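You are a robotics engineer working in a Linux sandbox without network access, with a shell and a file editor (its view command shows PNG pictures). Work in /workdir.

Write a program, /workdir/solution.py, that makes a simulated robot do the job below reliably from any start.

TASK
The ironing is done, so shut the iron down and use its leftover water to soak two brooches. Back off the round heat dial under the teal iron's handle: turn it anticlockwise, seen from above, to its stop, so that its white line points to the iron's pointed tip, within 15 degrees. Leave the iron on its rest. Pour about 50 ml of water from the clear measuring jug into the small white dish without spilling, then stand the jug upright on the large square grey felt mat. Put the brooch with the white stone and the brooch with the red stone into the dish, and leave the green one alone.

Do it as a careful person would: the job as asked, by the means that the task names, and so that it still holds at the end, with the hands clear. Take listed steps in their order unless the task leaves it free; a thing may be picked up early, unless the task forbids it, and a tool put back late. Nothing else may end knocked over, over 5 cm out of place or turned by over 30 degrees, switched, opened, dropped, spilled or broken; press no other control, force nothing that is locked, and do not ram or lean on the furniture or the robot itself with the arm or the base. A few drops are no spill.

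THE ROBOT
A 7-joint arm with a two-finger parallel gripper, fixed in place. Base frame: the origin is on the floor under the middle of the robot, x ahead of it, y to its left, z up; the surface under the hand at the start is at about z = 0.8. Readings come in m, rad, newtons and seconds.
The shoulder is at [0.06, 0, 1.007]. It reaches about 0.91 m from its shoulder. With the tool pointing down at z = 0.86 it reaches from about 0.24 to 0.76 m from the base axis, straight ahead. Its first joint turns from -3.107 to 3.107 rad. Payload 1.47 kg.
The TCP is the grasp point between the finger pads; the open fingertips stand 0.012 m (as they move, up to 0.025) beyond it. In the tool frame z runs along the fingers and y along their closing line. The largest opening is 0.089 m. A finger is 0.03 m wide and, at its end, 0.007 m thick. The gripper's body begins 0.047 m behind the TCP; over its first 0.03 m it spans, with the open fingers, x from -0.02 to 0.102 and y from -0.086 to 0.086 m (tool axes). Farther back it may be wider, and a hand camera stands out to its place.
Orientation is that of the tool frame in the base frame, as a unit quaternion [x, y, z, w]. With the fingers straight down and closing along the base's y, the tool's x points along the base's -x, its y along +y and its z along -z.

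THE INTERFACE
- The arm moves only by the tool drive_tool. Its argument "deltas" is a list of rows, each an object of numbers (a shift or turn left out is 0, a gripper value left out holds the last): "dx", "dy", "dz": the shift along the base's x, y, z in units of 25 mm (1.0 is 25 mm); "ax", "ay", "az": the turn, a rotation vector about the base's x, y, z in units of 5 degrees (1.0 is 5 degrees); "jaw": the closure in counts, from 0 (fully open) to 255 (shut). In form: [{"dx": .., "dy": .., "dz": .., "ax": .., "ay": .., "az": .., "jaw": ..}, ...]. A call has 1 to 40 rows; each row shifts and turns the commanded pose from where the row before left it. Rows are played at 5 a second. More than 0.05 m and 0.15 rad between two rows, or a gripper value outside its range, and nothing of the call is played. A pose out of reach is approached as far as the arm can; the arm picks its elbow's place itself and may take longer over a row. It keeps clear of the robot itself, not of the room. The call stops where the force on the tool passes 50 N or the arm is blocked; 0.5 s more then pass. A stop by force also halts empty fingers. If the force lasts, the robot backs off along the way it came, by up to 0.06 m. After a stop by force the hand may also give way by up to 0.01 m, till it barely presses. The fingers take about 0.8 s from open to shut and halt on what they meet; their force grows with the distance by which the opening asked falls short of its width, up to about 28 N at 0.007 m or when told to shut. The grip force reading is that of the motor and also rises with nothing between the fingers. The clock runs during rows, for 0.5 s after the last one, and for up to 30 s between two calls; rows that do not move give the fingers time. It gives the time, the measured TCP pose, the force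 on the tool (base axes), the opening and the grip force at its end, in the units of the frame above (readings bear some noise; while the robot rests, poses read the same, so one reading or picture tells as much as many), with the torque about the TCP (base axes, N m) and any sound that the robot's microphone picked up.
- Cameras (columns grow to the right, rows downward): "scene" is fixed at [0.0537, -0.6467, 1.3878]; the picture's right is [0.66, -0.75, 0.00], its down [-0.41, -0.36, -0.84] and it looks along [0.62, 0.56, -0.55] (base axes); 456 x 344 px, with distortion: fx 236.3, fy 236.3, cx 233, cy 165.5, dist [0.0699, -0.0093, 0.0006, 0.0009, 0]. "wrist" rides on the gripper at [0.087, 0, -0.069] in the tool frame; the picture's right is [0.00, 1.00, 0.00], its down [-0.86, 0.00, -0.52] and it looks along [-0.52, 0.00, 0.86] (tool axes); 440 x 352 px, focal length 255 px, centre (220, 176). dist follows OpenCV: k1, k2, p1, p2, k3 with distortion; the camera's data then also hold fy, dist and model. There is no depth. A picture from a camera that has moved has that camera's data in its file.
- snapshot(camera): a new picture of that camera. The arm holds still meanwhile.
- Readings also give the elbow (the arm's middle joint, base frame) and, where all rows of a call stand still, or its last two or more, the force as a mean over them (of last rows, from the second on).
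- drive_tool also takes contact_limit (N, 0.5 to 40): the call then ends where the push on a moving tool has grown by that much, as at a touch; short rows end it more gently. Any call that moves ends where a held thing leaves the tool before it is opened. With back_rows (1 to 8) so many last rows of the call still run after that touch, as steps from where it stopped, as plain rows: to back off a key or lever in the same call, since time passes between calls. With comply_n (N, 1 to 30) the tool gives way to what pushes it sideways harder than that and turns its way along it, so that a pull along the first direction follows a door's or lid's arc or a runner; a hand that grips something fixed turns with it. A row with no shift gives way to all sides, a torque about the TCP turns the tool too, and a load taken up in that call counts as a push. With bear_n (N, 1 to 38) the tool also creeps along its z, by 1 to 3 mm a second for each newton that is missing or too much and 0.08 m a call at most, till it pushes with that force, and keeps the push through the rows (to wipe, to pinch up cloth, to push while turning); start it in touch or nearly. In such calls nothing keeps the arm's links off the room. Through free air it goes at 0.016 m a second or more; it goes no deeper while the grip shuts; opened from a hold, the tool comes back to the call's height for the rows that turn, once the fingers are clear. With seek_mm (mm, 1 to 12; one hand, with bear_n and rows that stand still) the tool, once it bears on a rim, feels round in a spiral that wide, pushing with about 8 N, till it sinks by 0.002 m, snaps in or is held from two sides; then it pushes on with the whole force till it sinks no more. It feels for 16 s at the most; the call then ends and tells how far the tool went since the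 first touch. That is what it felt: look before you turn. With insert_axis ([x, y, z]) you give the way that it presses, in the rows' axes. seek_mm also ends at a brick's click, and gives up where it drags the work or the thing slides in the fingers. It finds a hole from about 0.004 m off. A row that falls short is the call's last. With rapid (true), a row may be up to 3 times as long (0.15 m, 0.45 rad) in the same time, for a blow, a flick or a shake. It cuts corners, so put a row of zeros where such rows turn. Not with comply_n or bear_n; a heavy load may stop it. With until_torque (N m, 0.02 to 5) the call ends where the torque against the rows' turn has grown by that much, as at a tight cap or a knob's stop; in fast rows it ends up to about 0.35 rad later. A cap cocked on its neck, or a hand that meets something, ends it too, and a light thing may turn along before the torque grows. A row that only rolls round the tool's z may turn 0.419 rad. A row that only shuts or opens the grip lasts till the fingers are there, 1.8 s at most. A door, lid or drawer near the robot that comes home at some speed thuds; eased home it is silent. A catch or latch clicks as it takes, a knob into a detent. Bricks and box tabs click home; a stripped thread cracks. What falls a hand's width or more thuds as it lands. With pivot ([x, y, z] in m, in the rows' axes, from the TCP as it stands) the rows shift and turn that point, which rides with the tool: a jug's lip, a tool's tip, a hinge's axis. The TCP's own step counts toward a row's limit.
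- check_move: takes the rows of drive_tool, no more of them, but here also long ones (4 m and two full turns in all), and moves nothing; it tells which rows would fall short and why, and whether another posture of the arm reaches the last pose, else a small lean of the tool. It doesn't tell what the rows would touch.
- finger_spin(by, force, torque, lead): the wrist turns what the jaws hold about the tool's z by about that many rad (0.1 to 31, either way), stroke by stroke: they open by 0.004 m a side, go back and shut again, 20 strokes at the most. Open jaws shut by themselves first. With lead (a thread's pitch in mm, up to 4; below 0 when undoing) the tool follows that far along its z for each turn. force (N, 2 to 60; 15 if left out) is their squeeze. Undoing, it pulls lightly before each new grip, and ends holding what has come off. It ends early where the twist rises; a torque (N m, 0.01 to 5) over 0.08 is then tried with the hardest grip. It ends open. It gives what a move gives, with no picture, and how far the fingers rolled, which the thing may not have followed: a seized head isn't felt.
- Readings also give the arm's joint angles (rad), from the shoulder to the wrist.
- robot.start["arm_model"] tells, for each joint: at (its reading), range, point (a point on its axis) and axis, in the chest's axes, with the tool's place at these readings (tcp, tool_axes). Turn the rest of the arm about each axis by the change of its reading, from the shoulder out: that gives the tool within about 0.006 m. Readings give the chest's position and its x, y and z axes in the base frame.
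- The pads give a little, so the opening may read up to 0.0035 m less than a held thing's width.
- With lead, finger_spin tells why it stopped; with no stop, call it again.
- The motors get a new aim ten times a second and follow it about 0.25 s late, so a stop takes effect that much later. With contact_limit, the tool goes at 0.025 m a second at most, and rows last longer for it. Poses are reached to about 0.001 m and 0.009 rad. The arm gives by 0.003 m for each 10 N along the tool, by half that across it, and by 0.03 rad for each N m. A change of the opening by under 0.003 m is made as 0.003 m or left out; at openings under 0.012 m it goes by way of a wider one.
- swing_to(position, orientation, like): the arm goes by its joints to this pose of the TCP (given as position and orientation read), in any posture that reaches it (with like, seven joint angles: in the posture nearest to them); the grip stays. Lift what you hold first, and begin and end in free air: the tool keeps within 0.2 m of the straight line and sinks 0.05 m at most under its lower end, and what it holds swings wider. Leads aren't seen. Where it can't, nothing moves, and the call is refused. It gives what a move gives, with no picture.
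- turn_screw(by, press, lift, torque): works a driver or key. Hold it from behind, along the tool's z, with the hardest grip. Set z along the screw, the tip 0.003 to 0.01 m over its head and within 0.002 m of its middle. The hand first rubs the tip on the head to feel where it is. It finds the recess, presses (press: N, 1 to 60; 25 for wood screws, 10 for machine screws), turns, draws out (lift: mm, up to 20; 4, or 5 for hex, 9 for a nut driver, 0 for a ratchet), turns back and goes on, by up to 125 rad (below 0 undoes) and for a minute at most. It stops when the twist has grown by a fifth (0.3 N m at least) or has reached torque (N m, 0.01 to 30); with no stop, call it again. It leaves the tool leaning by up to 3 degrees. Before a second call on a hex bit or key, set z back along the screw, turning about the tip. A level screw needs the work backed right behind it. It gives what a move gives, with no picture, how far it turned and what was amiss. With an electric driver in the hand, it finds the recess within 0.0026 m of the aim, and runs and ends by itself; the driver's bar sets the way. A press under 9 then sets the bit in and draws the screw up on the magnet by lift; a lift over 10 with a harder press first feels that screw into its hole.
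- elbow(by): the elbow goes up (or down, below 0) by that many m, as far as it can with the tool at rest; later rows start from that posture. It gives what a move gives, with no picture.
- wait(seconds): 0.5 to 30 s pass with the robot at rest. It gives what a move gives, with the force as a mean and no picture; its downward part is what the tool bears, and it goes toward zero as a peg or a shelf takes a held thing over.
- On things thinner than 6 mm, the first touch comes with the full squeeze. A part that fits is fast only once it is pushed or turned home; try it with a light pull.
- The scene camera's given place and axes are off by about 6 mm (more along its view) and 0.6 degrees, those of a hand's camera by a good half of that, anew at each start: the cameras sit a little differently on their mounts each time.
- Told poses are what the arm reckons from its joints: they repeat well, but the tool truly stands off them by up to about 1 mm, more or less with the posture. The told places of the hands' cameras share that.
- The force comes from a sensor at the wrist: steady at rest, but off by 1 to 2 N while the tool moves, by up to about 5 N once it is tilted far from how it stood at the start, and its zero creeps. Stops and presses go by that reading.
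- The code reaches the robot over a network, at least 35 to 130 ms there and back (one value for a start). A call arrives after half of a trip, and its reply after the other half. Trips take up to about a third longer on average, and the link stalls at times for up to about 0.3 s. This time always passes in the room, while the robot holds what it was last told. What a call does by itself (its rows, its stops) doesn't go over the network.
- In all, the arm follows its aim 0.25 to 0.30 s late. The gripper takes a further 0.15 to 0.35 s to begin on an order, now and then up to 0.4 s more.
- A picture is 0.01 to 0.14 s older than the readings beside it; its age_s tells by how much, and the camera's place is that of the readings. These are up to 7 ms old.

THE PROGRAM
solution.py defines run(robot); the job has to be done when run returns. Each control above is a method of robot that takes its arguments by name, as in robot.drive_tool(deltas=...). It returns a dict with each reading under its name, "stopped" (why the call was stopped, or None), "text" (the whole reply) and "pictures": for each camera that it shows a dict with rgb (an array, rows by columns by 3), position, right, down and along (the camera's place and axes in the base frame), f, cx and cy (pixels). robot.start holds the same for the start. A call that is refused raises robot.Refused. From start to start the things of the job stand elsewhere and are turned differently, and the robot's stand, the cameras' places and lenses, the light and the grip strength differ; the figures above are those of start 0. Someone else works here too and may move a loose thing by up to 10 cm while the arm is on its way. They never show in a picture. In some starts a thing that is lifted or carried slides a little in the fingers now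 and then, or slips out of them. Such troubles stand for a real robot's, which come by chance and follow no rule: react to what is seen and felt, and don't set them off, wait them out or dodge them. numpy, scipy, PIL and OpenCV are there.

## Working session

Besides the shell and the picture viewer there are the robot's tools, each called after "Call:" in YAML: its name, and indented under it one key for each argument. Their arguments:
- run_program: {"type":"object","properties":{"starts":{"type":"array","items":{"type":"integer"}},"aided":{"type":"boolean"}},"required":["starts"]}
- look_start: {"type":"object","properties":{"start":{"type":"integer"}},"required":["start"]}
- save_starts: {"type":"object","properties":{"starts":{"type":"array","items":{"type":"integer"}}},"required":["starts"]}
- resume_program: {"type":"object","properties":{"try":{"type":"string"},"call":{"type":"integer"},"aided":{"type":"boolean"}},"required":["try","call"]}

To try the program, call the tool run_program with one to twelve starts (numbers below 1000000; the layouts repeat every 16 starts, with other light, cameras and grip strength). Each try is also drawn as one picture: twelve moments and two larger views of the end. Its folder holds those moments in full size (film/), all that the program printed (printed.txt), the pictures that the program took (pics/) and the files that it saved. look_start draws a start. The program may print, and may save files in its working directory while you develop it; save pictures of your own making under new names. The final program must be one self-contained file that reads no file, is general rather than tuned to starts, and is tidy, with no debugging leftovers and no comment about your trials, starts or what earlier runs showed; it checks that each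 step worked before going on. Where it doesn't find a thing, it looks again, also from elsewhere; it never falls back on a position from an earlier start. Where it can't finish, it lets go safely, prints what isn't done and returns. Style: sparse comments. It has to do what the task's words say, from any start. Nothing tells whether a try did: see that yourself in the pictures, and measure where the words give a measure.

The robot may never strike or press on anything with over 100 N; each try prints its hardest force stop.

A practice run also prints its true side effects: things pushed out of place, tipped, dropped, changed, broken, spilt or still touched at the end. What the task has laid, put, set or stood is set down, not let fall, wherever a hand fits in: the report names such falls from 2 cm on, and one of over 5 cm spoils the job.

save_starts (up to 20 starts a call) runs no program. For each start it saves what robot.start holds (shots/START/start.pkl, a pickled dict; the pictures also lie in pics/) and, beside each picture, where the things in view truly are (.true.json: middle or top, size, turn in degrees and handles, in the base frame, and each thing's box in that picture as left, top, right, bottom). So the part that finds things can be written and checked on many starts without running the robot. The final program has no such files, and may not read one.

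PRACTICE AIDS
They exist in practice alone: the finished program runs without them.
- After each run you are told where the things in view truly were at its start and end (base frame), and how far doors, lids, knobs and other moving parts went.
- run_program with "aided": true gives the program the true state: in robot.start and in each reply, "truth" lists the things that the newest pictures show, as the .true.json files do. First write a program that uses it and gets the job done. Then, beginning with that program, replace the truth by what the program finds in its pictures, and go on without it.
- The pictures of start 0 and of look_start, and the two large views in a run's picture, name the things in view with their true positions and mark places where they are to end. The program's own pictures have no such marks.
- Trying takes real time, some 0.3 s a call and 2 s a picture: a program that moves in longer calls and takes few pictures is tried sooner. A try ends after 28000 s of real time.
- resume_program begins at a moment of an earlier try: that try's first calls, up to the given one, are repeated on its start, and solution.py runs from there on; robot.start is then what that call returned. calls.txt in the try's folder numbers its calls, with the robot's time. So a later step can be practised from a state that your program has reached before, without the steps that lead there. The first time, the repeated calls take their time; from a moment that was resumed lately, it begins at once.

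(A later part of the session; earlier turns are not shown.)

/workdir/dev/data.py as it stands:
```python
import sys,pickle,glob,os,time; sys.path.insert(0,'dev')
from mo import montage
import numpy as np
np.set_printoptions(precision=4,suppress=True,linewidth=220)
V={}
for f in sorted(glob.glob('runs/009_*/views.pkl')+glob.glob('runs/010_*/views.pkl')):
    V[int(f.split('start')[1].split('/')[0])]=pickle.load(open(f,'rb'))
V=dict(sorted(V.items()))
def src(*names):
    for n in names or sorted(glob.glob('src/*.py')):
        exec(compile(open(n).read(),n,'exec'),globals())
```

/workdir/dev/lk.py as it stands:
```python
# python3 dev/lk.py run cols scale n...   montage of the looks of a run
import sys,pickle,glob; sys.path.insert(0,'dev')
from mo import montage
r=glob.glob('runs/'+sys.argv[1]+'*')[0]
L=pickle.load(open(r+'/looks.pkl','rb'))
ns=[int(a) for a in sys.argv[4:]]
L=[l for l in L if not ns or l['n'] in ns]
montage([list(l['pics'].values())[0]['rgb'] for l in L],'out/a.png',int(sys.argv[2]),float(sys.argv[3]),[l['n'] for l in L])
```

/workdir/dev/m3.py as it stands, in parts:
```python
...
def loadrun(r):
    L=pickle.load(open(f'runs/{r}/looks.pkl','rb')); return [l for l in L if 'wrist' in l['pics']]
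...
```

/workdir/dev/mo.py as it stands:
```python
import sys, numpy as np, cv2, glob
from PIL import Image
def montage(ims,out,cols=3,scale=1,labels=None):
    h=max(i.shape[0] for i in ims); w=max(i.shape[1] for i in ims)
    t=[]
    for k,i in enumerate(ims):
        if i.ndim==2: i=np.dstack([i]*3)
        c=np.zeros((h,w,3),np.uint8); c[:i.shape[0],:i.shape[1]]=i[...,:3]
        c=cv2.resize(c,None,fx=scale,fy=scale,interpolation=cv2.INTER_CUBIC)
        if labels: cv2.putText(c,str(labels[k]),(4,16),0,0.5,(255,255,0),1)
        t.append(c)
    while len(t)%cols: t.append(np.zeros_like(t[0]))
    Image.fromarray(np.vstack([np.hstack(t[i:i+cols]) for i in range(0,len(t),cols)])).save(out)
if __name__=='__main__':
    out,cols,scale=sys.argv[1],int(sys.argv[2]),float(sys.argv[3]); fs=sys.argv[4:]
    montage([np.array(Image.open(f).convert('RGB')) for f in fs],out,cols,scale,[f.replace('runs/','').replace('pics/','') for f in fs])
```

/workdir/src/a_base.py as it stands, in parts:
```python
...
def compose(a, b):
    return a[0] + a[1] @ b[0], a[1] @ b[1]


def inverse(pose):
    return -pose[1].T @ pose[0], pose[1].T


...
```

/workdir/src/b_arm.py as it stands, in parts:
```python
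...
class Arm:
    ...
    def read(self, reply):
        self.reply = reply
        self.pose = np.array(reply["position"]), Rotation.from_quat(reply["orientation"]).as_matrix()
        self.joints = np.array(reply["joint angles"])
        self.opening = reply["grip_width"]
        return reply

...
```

```bash
cd /workdir && ls runs/015_start9 runs/015_start9/pics | head -60; grep -n "" runs/015_start9/log.txt | sed -n '60,260p' | cut -c1-210
```

```text
runs/015_start9:
calls.txt
film
film.png
log.txt
looks.pkl
pics
printed.txt
replies.pkl
solution.py

runs/015_start9/pics:
000_scene.json
000_scene.png
000_wrist.json
000_wrist.png
002_wrist.json
002_wrist.png
005_wrist.json
005_wrist.png
007_wrist.json
007_wrist.png
010_wrist.json
010_wrist.png
014_wrist.json
014_wrist.png
017_wrist.json
017_wrist.png
058_wrist.json
058_wrist.png
063_wrist.json
063_wrist.png
066_wrist.json
066_wrist.png
070_wrist.json
070_wrist.png
075_wrist.json
075_wrist.png
077_wrist.json
077_wrist.png
081_wrist.json
081_wrist.png
085_wrist.json
085_wrist.png
088_wrist.json
088_wrist.png
091_wrist.json
091_wrist.png
096_wrist.json
096_wrist.png
098_wrist.json
098_wrist.png
102_wrist.json
102_wrist.png
106_wrist.json
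106_wrist.png
109_wrist.json
109_wrist.png
114_scene.json
114_scene.png
60: 40    93     drive_tool 2 [0.6647 0.2741 0.9017] F [-0.1 -0.3  0.5] T [-0.05 -0.07 -0.05] w=0.0541 0.1  
61: 40    93  < wind_dial = True [0.1s]
62: 41    95    drive_tool 6 [0.6646 0.2393 0.9022] F [-0.4 -0.2  0.3] T [-0.03 -0.08 -0.11] w=0.0541 0.0  
63: 42    96    drive_tool 5 [0.6654 0.188  0.9416] F [ 0.  -0.2  0.2] T [ 0.   -0.07 -0.04] w=0.0541 0.1  
64: 43    96    TRUTH: dial [0.662 0.29  0.885] now=0.5
65: 43    96  - find_dial <pic 43> [0.6646 0.2901 0.889 ] = ([0.6612 0.2902 0.889 ], 180) [0.1s]
66: 43    96 < turn_dial = None [0.5s]
67: 43    96 > take_jug
68: 43    96  > see_jug
69: 43    96   - travel ([0.6666 0.4454 1.066 ], R(x>83,z[ 0.06  0.51 -0.86])) = False [0.0s]
70: 46   103   - travel ([0.6092 0.4633 1.0569], R(x>18,z[ 0.62  0.21 -0.75])) = True [0.0s]
71: 47   103   - find_jug <pic 47> fn 0.8 = ([0.6707 0.4835 0.8   ], 343.9, 1.949) [0.7s]
72: 48   107   - travel ([0.6681 0.3808 1.08  ], R(x>88,z[ 0.02  0.78 -0.63])) = True [0.0s]
73: 49   107   - find_jug <pic 49> fn 0.8 = ([0.67   0.4843 0.8   ], 344.2, 1.832) [0.5s]
74: 49   107   - water_level (<pic 47>, <pic 49>) [0.6707 0.4835 0.8   ] = 0.0495 [0.0s]
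75: 49   107  < see_jug = None [1.3s]
76: 50   110    drive_tool 2 [0.6683 0.3808 1.0807] F [-0.19 -0.32  0.09] T [ 0.02 -0.06 -0.02] w=0.0299 0.1  
77: 51   115  - travel ([0.617  0.442  1.0073], R(x>-75,z[-0.03  0.34 -0.94])) [0.5711 0.8014 0.     0.8347 0.3208 1.3512 1.8444] = True [0.0s]
78: 52   115  - find_jug <pic 52> fn 0.8 0.5 = ([0.6697 0.4814 0.8   ], 342.3, 0.7191) [0.7s]
79: 53   117    drive_tool 2 [0.6144 0.448  0.9883] F [-0.3 -0.3  0.1] T [ 0.03 -0.04 -0.01] w=0.0299 0.0  
80: 54   120    drive_tool 12 [0.613  0.4685 0.9326] F [-0.3 -0.4  0.4] T [ 0.02 -0.06  0.  ] w=0.0299 0.1  
81: 55   121    wait 0 [0.613  0.4685 0.9327] F [-0.25 -0.31  0.36] T [ 0.03 -0.05  0.  ] w=0.0299 0.1  
82: 57   123    drive_tool 2 [0.6132 0.4685 0.9329] F [ 0.05 -0.26  0.55] T [ 0.02 -0.09  0.  ] w=0.0071 27.2  
83: 58   123    TRUTH: jug [0.652 0.487 0.872] yaw=164.0 tilt=0
84: 59   127    drive_tool 10 [0.6136 0.4685 0.9569] F [ 0.3 -0.7 -0.7] T [-0.04  0.16  0.  ] w=0.0065 28.2  
85: 60   128    wait 0 [0.613  0.4687 0.9577] F [-0.35 -0.27 -0.64] T [-0.06  0.17 -0.01] w=0.0065 27.8  
86: 61   128    TRUTH: jug [0.649 0.489 0.877] yaw=163.0 tilt=4
87: 62   131    drive_tool 2 [0.6133 0.4689 0.958 ] F [-0.25 -0.24 -0.82] T [-0.04 -0.06  0.  ] w=0.0304 0.1  
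88: 63   133    drive_tool 6 [0.6157 0.4372 1.0169] F [ 0.  -0.3  0.3] T [ 0.01 -0.02  0.01] w=0.0304 0.0  
89: 63   133  > see_jug
90: 63   133   - travel ([0.6652 0.4429 1.066 ], R(x>83,z[ 0.06  0.51 -0.86])) = False [0.0s]
91: 64   135   - travel ([0.6078 0.4609 1.0569], R(x>18,z[ 0.62  0.21 -0.75])) = True [0.0s]
92: 65   135     TRUTH: jug [0.644 0.489 0.872] yaw=163.0 tilt=0
93: 65   135   - find_jug <pic 65> fn 0.8 = ([0.6595 0.4838 0.8   ], 342.2, 1.658) [0.6s]
94: 66   139   - travel ([0.6666 0.3784 1.08  ], R(x>88,z[ 0.02  0.78 -0.63])) = True [0.0s]
95: 67   139   - find_jug <pic 67> fn 0.8 = ([0.6577 0.4844 0.8   ], 343, 1.659) [0.5s]
96: 67   139   - water_level (<pic 65>, <pic 67>) [0.6577 0.4844 0.8   ] = 0.0495 [0.0s]
97: 67   139  < see_jug = None [1.2s]
98: 68   140    drive_tool 2 [0.6663 0.3784 1.0799] F [-0.11 -0.24  0.37] T [-0.03 -0.06 -0.03] w=0.0299 0.1  
99: 69   145  - travel ([0.6112 0.435  1.0073], R(x>-66,z[-0.09  0.33 -0.94])) [0.5564 0.8352 0.     0.7654 0.3395 1.4409 1.6899] = True [0.0s]
100: 70   145  - find_jug <pic 70> fn 0.8 0.5 = ([0.6571 0.4814 0.8   ], 340.1, 0.6444) [0.7s]
101: 71   147    drive_tool 2 [0.6067 0.4415 0.9888] F [-0.4 -0.3  0.3] T [ 0.02 -0.06 -0.01] w=0.0299 0.2  
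102: 72   150    drive_tool 12 [0.6017 0.4616 0.9312] F [-0.7 -0.2  0.3] T [-0.02 -0.11 -0.04] w=0.0299 0.0  
103: 73   152    wait 0 [0.6017 0.4615 0.932 ] F [-0.27 -0.12  0.46] T [-0.02 -0.05  0.  ] w=0.0299 0.0  
104: 75   154    drive_tool 2 [0.602  0.4614 0.9321] F [0.37 0.09 0.54] T [-0.04  0.01 -0.04] w=0.0068 27.5  
105: 76   154    TRUTH: jug [0.639 0.487 0.873] yaw=163.0 tilt=0
106: 77   156    drive_tool 10 [0.6012 0.4611 0.9562] F [-0.2 -0.3 -4.7] T [-0.08  0.2   0.  ] w=0.0068 28.1  
107: 78   158    wait 0 [0.6013 0.4612 0.9561] F [-0.13 -0.19 -4.59] T [-0.1   0.21  0.01] w=0.0068 28.1  
108: 79   158    TRUTH: jug [0.638 0.487 0.897] yaw=163.0 tilt=0
109: 79   158 < take_jug = None [4.8s]
110: 79   158 > pour
111: 79   158  > face_dish
112: 80   158   - way_to ([0.2951 0.4106 0.842 ], R(x>50,z[0. 0. 1.])) = [32: ..([0.2951 0.3525 0.9743], R(x>1,z[-0.34  0.05 -0.94]))] [0.0s]
113: 81   165     drive_tool 32 [0.2949 0.352  0.9736] F [-0.34 -0.04 -4.3 ] T [-0.28 -0.08  0.  ] w=0.0068 27.5  
114: 82   165     TRUTH: jug [0.284 0.395 0.914] yaw=-127.0 tilt=0
115: 82   165   - find_dish <pic 82> fn = ([0.2773 0.2952 0.824 ], 2.582) [0.1s]
116: 82   165  < face_dish = ((50, ([0.2951 0.4106 0.842 ], R(x>50,z[0. 0. 1.]))), <pic 82>) [0.2s]
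117: 82   165  > tip 50 ([0.2951 0.4106 0.842 ], R(x>50,z[0. 0. 1.])) 57.88
118: 84   174     drive_tool 37 [0.256  0.2126 0.9805] F [-0.4  0.1 -4.6] T [ 0.03 -0.28 -0.02] w=0.0068 27.8  
119: 85   174     TRUTH: jug [0.208 0.212 0.924] yaw=-125.0 tilt=52
120: 85   174   - jug_tilt = 52.56 [0.0s]
121: 86   176     drive_tool 8 [0.2613 0.2179 0.9758] F [-0.3  0.1 -4.6] T [ 0.04 -0.28 -0.05] w=0.0068 28.1  
122: 86   176   - jug_tilt = 57.45 [0.0s]
123: 87   177     drive_tool 2 [0.2617 0.2188 0.9759] F [-0.2  0.4 -4.6] T [ 0.06 -0.28 -0.03] w=0.0068 27.5  
124: 87   177   - jug_tilt = 57.96 [0.0s]
125: 88   180     wait 0 [0.2615 0.2188 0.9756] F [-0.37  0.13 -4.38] T [ 0.07 -0.33 -0.02] w=0.0068 28.1  
126: 89   180     TRUTH: jug [0.21  0.214 0.922] yaw=-124.0 tilt=58
127: 90   180   - jug_tilt = 57.88 [0.0s]
128: 91   188     drive_tool 35 [0.2951 0.3531 0.9738] F [-0.4  0.  -4.5] T [-0.27 -0.09  0.  ] w=0.0068 27.8  
129: 91   188  < tip = 57.88 [0.1s]
130: 92   188    TRUTH: jug [0.284 0.396 0.914] yaw=-127.0 tilt=0
131: 92   188  - find_dish <pic 92> fn = ([0.2774 0.2954 0.824 ], 2.566) [0.1s]
132: 92   188  - dish_water <pic 92> [0.2774 0.2954 0.824 ] = 0 [0.0s]
133: 92   188  > tip 50 ([0.2951 0.4106 0.842 ], R(x>50,z[0. 0. 1.])) 59.18
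134: 94   197     drive_tool 37 [0.258  0.2154 0.9795] F [-0.2  0.2 -4.7] T [ 0.03 -0.27 -0.04] w=0.0068 27.6  
135: 95   197     TRUTH: jug [0.209 0.214 0.924] yaw=-125.0 tilt=54
136: 95   197   - jug_tilt = 54.02 [0.0s]
137: 96   199     drive_tool 8 [0.2624 0.2199 0.9752] F [-0.4  0.2 -4.8] T [ 0.03 -0.26 -0.04] w=0.0068 26.8  
138: 96   199   - jug_tilt = 58.35 [0.0s]
139: 97   200     drive_tool 3 [0.2629 0.2206 0.9742] F [-0.5  0.2 -4.5] T [ 0.05 -0.3  -0.01] w=0.0068 28.1  
140: 97   200   - jug_tilt = 59.06 [0.0s]
141: 98   203     wait 0 [0.2634 0.2215 0.9743] F [-0.57  0.19 -4.5 ] T [ 0.04 -0.29 -0.01] w=0.0068 27.8  
142: 99   203     TRUTH: jug [0.211 0.216 0.922] yaw=-124.0 tilt=59
143:100   203   - jug_tilt = 59.06 [0.0s]
144:101   211     drive_tool 35 [0.295  0.3532 0.9735] F [-0.2 -0.2 -4.5] T [-0.25 -0.04 -0.01] w=0.0065 27.7  
145:101   211  < tip = 59.06 [0.1s]
146:102   211    TRUTH: jug [0.285 0.396 0.908] yaw=-124.0 tilt=1
147:102   211  - find_dish <pic 102> fn = ([0.2773 0.295  0.824 ], 2.574) [0.1s]
148:102   211  - dish_water <pic 102> [0.2773 0.295  0.824 ] = 28.19 [0.0s]
149:102   211  > tip 50 ([0.2951 0.4106 0.842 ], R(x>50,z[0. 0. 1.])) 60.09
150:104   220     drive_tool 37 [0.2584 0.216  0.9785] F [-0.3  0.  -4.4] T [ 0.06 -0.28 -0.06] w=0.0065 28.4  
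151:105   220     TRUTH: jug [0.207 0.209 0.919] yaw=-119.0 tilt=54
152:105   220   - jug_tilt = 54.88 [0.0s]
153:106   222     drive_tool 8 [0.2633 0.2212 0.9736] F [-0.4  0.2 -4.5] T [ 0.06 -0.29 -0.02] w=0.0065 27.8  
154:106   222   - jug_tilt = 59.33 [0.0s]
155:107   223     drive_tool 3 [0.2642 0.2223 0.9733] F [-0.2  0.1 -4.5] T [ 0.06 -0.26 -0.05] w=0.0065 27.4  
156:107   223   - jug_tilt = 60.14 [0.0s]
157:108   226     wait 0 [0.2642 0.2223 0.9733] F [-0.32  0.12 -4.55] T [ 0.05 -0.26 -0.05] w=0.0065 28.5  
158:109   226     TRUTH: jug [0.209 0.211 0.917] yaw=-118.0 tilt=59
159:110   226   - jug_tilt = 60.14 [0.0s]
160:111   234     drive_tool 35 [0.2951 0.3536 0.9739] F [-0.2 -0.3 -4.3] T [-0.22 -0.06 -0.02] w=0.0065 27.9  
161:111   234  < tip = 60.14 [0.1s]
162:112   234    TRUTH: jug [0.285 0.397 0.908] yaw=-124.0 tilt=1
163:112   234  - find_dish <pic 112> fn = ([0.277 0.295 0.824], 2.551) [0.1s]
164:112   234  - dish_water <pic 112> [0.277 0.295 0.824] = 34.86 [0.0s]
165:112   234  > tip 50 ([0.2951 0.4106 0.842 ], R(x>50,z[0. 0. 1.])) 60.85
166:114   243     drive_tool 37 [0.2597 0.2168 0.9777] F [-0.3  0.  -4.5] T [ 0.05 -0.27 -0.05] w=0.006 28.2  
167:115   243     TRUTH: jug [0.205 0.209 0.918] yaw=-119.0 tilt=56
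168:115   243   - jug_tilt = 55.3 [0.0s]
169:116   245     drive_tool 9 [0.2634 0.2228 0.9727] F [-0.2  0.1 -4.2] T [ 0.08 -0.3  -0.06] w=0.006 28.1  
170:116   245   - jug_tilt = 60.17 [0.0s]
171:117   247     drive_tool 3 [0.2649 0.2231 0.9721] F [-0.7  0.  -3.6] T [ 0.11 -0.34 -0.03] w=0.006 27.9  
172:117   247   - jug_tilt = 61.02 [0.0s]
173:118   250     wait 0 [0.2651 0.2239 0.9714] F [-0.44 -0.08 -4.22] T [ 0.08 -0.27 -0.06] w=0.006 27.8  
174:119   250     TRUTH: jug [0.207 0.211 0.917] yaw=-117.0 tilt=61
175:120   250   - jug_tilt = 61.12 [0.0s]
176:121   258     drive_tool 35 [0.2958 0.3532 0.9741] F [-0.4 -0.4 -4.2] T [-0.2  -0.08 -0.02] w=0.0056 27.4  
177:121   258  < tip = 61.12 [0.1s]
178:122   258    TRUTH: jug [0.28  0.397 0.902] yaw=-124.0 tilt=3
179:122   258  - find_dish <pic 122> fn = ([0.2773 0.2954 0.824 ], 2.576) [0.1s]
180:122   258  - dish_water <pic 122> [0.2773 0.2954 0.824 ] = 76.67 [0.0s]
181:122   258 < pour = None [1.1s]
182:122   258 > park_jug
183:123   258  - way_to ([ 0.5472 -0.1999  0.84  ], R(x>50,z[0. 0. 1.])) = [54: ..([ 0.5472 -0.2581  0.9723], R(x>1,z[-0.34  0.05 -0.94]))] [0.0s]
184:124   264    drive_tool 27 [0.4208 0.0476 0.973 ] F [-0.2 -0.4 -4.3] T [-0.18 -0.08 -0.03] w=0.0056 27.7  
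185:125   270    drive_tool 27 [ 0.547  -0.258   0.9721] F [-0.16 -0.48 -4.01] T [-0.19 -0.08 -0.02] w=0.0056 26.9  
186:125   270  > set_down_jug 0.812
187:126   270     TRUTH: jug [ 0.532 -0.214  0.9  ] yaw=-124.0 tilt=3
188:127   272     drive_tool 6 [ 0.5468 -0.2585  0.9594] F [-0.2 -0.3 -2.7] T [-0.1  -0.07 -0.01] w=0.0056 27.5 stopped in row 6: the force on the tool changed by as much as was aske 
189:128   274     drive_tool 2 [ 0.5468 -0.2585  0.9594] F [-0.47 -0.18 -0.48] T [ 0.01 -0.05 -0.02] w=0.0299 0.1  
190:129   277     drive_tool 10 [ 0.5719 -0.2614  1.0332] F [-0.4 -0.4 -0.4] T [ 0.03 -0.03 -0.03] w=0.0299 0.0  
191:130   277     TRUTH: jug [ 0.53  -0.217  0.884] yaw=-119.0 tilt=0
192:130   277   - find_jug <pic 130> fn 0.812 0.5 = ([ 0.5395 -0.2045  0.812 ], 61.86, 0.601) [0.3s]
193:130   277  < set_down_jug = None [0.3s]
194:130   277 < park_jug = None [0.6s]
195:131   280 - travel ([ 0.5036 -0.219   1.078 ], R(x>22,z[ 0.48  0.19 -0.86])) = True [0.0s]
196:133   284 - travel ([ 0.4919 -0.16    1.0689], R(x>-43,z[ 0.48 -0.45 -0.75])) = True [0.0s]
197:134   284 - find_jug <pic 132> fn 0.812 0.5 = None [0.2s]
198:134   284 - find_jug <pic 134> fn 0.812 0.5 = ([ 0.5392 -0.2051  0.812 ], 63.28, 0.5149) [0.2s]
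199:134   284 - water_level (<pic 134>) [ 0.5392 -0.2051  0.812 ] = 0.036 [0.0s]
200:134   284 > soak white
201:134   284  > take_brooch white
202:135   286     drive_tool 2 [ 0.4916 -0.1599  1.0683] F [-0.41 -0.37 -0.04] T [ 0.08 -0.07  0.  ] w=0.0461 0.0  
203:135   286   > reach_over white
204:136   289    - travel ([0.6669 0.0888 0.9053], R(x>8,z[ 0.  0. -1.])) [ 0.1453  0.5386 -0.      1.4831 -0.      1.1199 -0.    ] = True [0.0s]
205:136   289   < reach_over = (8.327, 0) [0.1s]
206:137   289   - find_brooches <pic 137> fn = ((white, [0.6663 0.0891 0.815 ], 2.271)) [0.1s]
207:138   291     drive_tool 4 [0.6661 0.0891 0.8603] F [ 0.  -0.3  0.1] T [ 0.04 -0.02  0.  ] w=0.0461 0.1  
208:139   293     drive_tool 6 [0.6664 0.0892 0.8391] F [-0.1 -0.5  0.1] T [ 0.07 -0.02  0.  ] w=0.0461 0.0  
209:140   295     drive_tool 13 [0.6664 0.089  0.8352] F [ 0.1 -0.4  1.1] T [0.09 0.01 0.01] w=0.0461 0.1 stopped in row 9: the force on the tool changed by as much as was aske 
210:141   296     drive_tool 2 [0.6663 0.0888 0.8373] F [-0.2 -0.6  0. ] T [ 0.09 -0.03  0.  ] w=0.0461 0.0  
211:142   298     drive_tool 2 [0.6662 0.0888 0.8372] F [-0.3  -0.44  0.18] T [ 0.08 -0.04  0.  ] w=0.0316 27.9  
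212:143   300     drive_tool 8 [0.6666 0.0891 0.8675] F [ 0.  -0.3 -0.1] T [ 0.05 -0.01  0.  ] w=0.0308 27.8  
213:143   300  < take_brooch = True [0.2s]
214:143   300  > lay_in_dish white
215:144   300   - way_to ([0.2773 0.2954 0.844 ], R(x>54,z[0. 0. 1.])) = [37: ..([0.2774 0.2955 0.8695], R(x>54,z[ 0.  0. -1.]))] [0.0s]
216:145   308     drive_tool 37 [0.2771 0.2949 0.8693] F [-0.06 -0.42  0.12] T [0.06 0.   0.  ] w=0.0308 27.5  
217:146   308     TRUTH: brooch [0.277 0.295 0.849] yaw=-57.0 tilt=2
218:146   308   - find_dish <pic 146> fn = ([0.2765 0.2959 0.824 ], 1.68) [0.1s]
219:147   310     drive_tool 3 [0.267  0.2838 0.864 ] F [-0.3 -0.1  0.2] T [ 0.02 -0.05  0.  ] w=0.0308 28.2  
220:148   313     drive_tool 13 [0.2678 0.2836 0.8393] F [-0.2 -0.5  0. ] T [ 0.07 -0.04  0.  ] w=0.0308 28.4  
221:149   315     drive_tool 2 [0.2678 0.2836 0.8394] F [-0.1  -0.43  0.05] T [ 0.08 -0.02  0.  ] w=0.0381 0.0  
222:150   317     drive_tool 9 [0.2672 0.2836 0.9086] F [-0.2 -0.2 -0.1] T [ 0.02 -0.04  0.  ] w=0.0381 0.0  
223:150   317  < lay_in_dish = True [0.1s]
224:151   317    TRUTH: brooch [0.269 0.283 0.813] yaw=-54.0 tilt=0
225:151   317 < soak = None [0.4s]
226:151   317 > soak red
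227:151   317  > take_brooch red
228:152   319     drive_tool 2 [0.2673 0.2837 0.9087] F [-0.11 -0.21 -0.1 ] T [ 0.03 -0.04  0.  ] w=0.0461 0.1  
229:152   319   > reach_over red
230:153   320    - travel ([0.4994 0.1068 0.9053], R(x>14,z[ 0.  0. -1.])) [ 0.2383  0.0164  0.      2.209   0.      0.9163 -0.    ] = True [0.0s]
231:153   320   < reach_over = (13.66, 0) [0.0s]
232:154   320   - find_brooches <pic 154> fn = ((red, [0.4966 0.1095 0.815 ], 2.104)) [0.1s]
233:155   322     drive_tool 4 [0.4971 0.1091 0.8597] F [ 0.  -0.2  0.4] T [ 0.04 -0.02  0.  ] w=0.0461 0.1  
234:156   324     drive_tool 6 [0.4967 0.1091 0.8392] F [ 0.  -0.2  0.2] T [ 0.03 -0.02  0.  ] w=0.0461 0.0  
235:157   326     drive_tool 13 [0.4975 0.1093 0.8351] F [-0.2 -0.3  1. ] T [ 0.05 -0.01  0.01] w=0.0461 0.2 stopped in row 8: the force on the tool changed by as much as was aske 
236:158   327     drive_tool 2 [0.4971 0.1093 0.8373] F [-0.2 -0.2  0.1] T [ 0.03 -0.04  0.  ] w=0.0461 0.1  
237:159   329     drive_tool 2 [0.4971 0.1092 0.8374] F [-0.16 -0.25  0.17] T [ 0.02 -0.02  0.01] w=0.0308 26.9  
238:160   331     drive_tool 8 [0.4971 0.1095 0.8672] F [-0.1 -0.4 -0.1] T [ 0.05 -0.02  0.  ] w=0.0308 27.7  
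239:160   331  < take_brooch = True [0.2s]
240:160   331  > lay_in_dish red
241:161   331   - way_to ([0.2765 0.2959 0.844 ], R(x>54,z[0. 0. 1.])) = [26: ..([0.2773 0.2963 0.8694], R(x>54,z[-0. -0. -1.]))] [0.0s]
242:162   337     drive_tool 26 [0.2768 0.2966 0.8686] F [ 0.03 -0.18 -0.32] T [0.03 0.   0.  ] w=0.0299 24.6  
243:163   337     TRUTH: brooch [0.276 0.296 0.852] yaw=-53.0 tilt=11
244:163   337   - find_dish <pic 163> fn = ([0.2763 0.2958 0.824 ], 1.589) [0.1s]
245:164   339     drive_tool 2 [0.2852 0.3082 0.8635] F [ 0.  -0.3 -0.3] T [ 0.05 -0.01  0.  ] w=0.0299 25.0  
246:165   342     drive_tool 13 [0.2853 0.308  0.8385] F [-0.2 -0.3  0. ] T [ 0.05 -0.03  0.  ] w=0.0296 23.9  
247:166   343     drive_tool 2 [0.2853 0.308  0.8386] F [-0.14 -0.4   0.13] T [ 0.04 -0.04  0.  ] w=0.0364 0.0  
248:167   346     drive_tool 9 [0.2853 0.3087 0.9087] F [ 0.  -0.2 -0.1] T [ 0.02 -0.01 -0.01] w=0.0364 0.1  
249:167   346  < lay_in_dish = True [0.2s]
250:168   346    TRUTH: brooch [0.269 0.282 0.813] yaw=-54.0 tilt=0; brooch [0.286 0.31  0.813] yaw=-59.0 tilt=0
251:168   346 < soak = None [0.3s]
252:168   346 > retire
253:169   348  - travel ([0.4289 0.1    1.1728], R(x>0,z[ 0.09  0.   -1.  ])) = True [0.0s]
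254:169   348 < retire = None [0.0s]
```

```bash
cd /workdir && python3 dev/lk.py 015_start9 3 1.2 74 76 79 82 85 95 105 115 122
```

```text
(no output)
```

View /workdir/out/a.png

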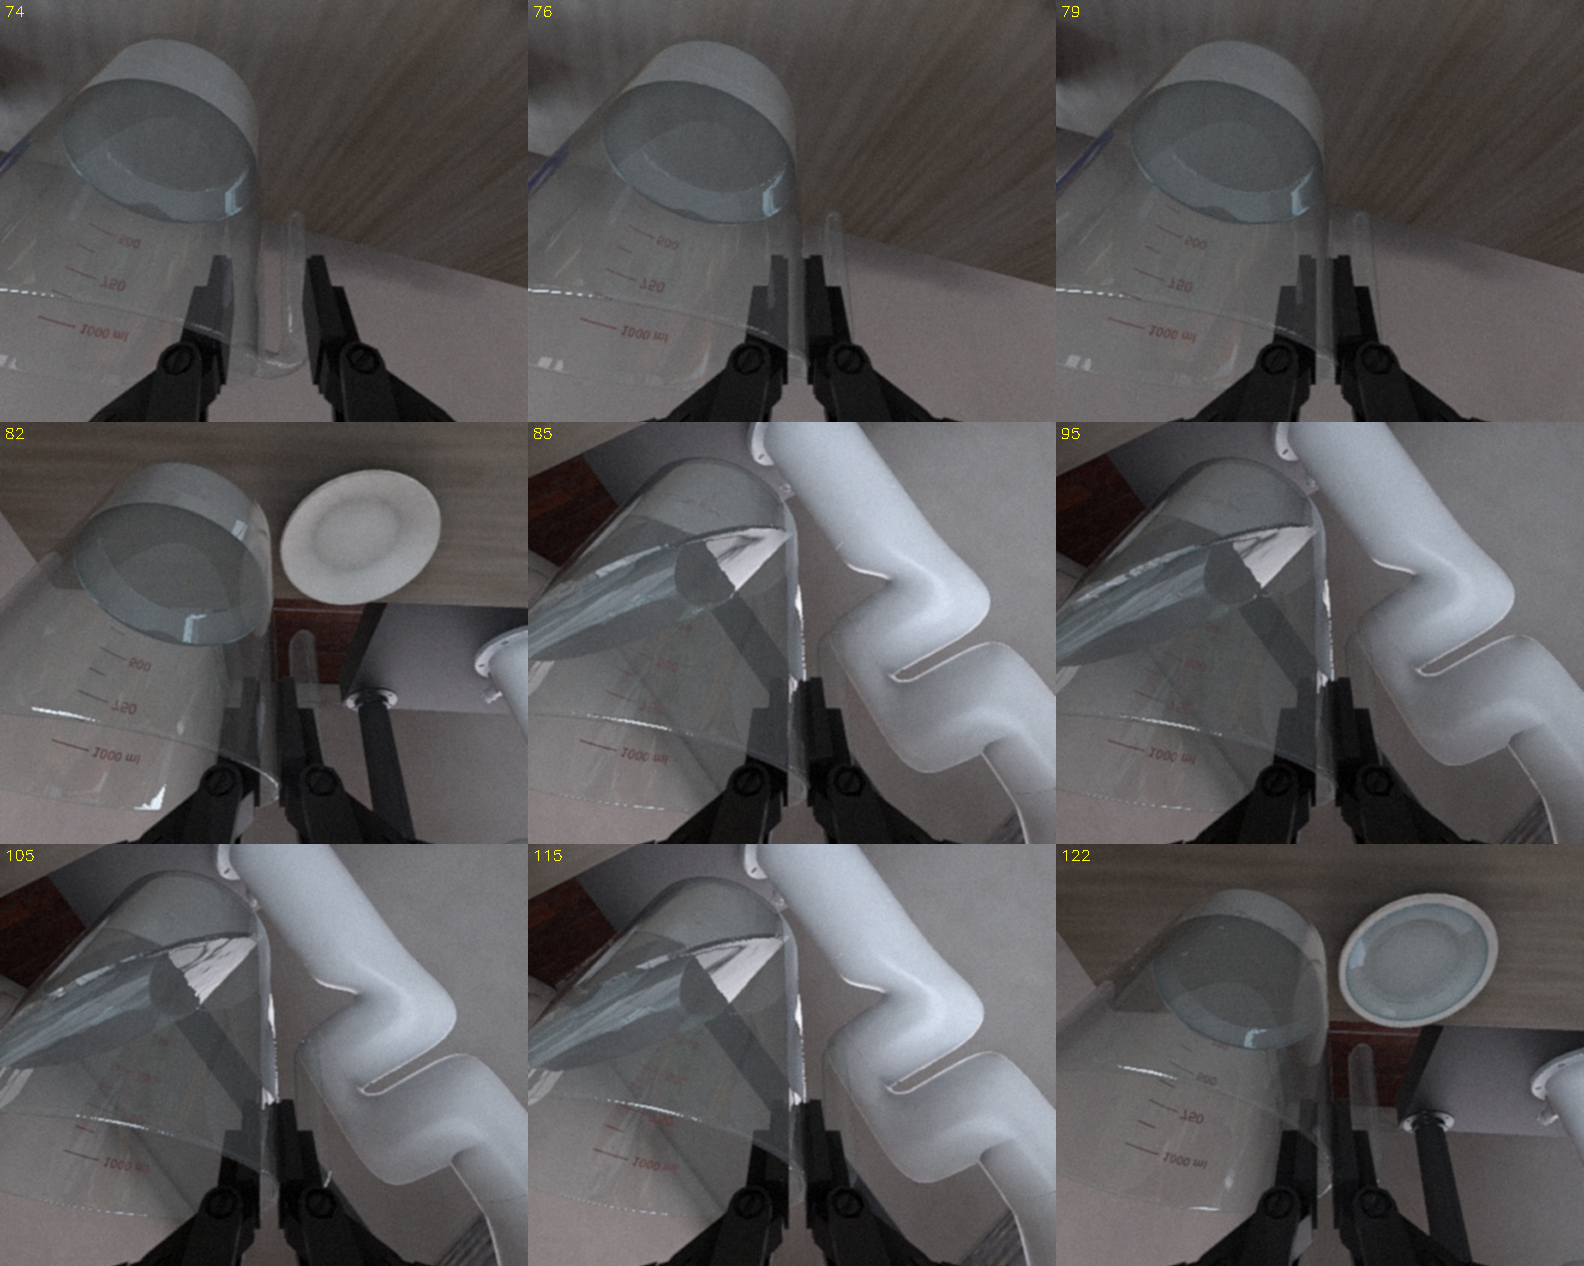

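```bash
cd /workdir && cat > dev/v12.py <<'E'
exec(open('dev/m3.py').read().split("if __name__")[0])
ims=[];lab=[]
for s in (1,3,4,8):
    L=loadrun(f'015_start{s}'); H=[l for l in L if l['hold'] is not None and l['opening']<0.01]
    tl=[np.degrees(np.arccos(compose(l['pose'],inverse(l['hold']))[1][2,2])) for l in H]
    print(s,[(l['n'],round(t,1),l['opening']) for l,t in zip(H,tl)])
    for k in (0,2,4,-1):
        ims.append(H[k]['pics']['wrist']['rgb']); lab.append(f"{s}:{H[k]['n']}")
montage(ims,'out/a.png',4,1.0,lab)
E
python3 dev/v12.py
```

```text
1 [(60, np.float64(0.1), 0.006), (68, np.float64(0.3), 0.0056), (71, np.float64(50.8), 0.0056), (76, np.float64(56.1), 0.0056), (78, np.float64(0.1), 0.0056), (81, np.float64(51.7), 0.0056), (86, np.float64(57.1), 0.0056), (88, np.float64(0.2), 0.0056), (91, np.float64(0.2), 0.0056)]
3 [(96, np.float64(0.2), 0.0056), (99, np.float64(0.2), 0.0056), (102, np.float64(53.8), 0.0056), (107, np.float64(58.9), 0.0056), (109, np.float64(0.2), 0.0056), (112, np.float64(54.5), 0.0056), (117, np.float64(59.8), 0.0056), (119, np.float64(0.2), 0.0056), (123, np.float64(0.1), 0.0056)]
4 [(60, np.float64(0.2), 0.0057), (64, np.float64(0.1), 0.0057), (67, np.float64(51.1), 0.0057), (72, np.float64(56.6), 0.0057), (74, np.float64(0.1), 0.0057), (77, np.float64(52.5), 0.0057), (82, np.float64(57.3), 0.0057), (84, np.float64(0.3), 0.0057), (87, np.float64(0.3), 0.0057)]
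8 [(62, np.float64(0.2), 0.0056), (66, np.float64(0.1), 0.0053), (69, np.float64(53.8), 0.0053), (74, np.float64(58.9), 0.0053), (76, np.float64(0.1), 0.0053), (79, np.float64(54.4), 0.0053), (84, np.float64(59.6), 0.0053), (86, np.float64(0.1), 0.0053), (89, np.float64(0.1), 0.0047)]
```

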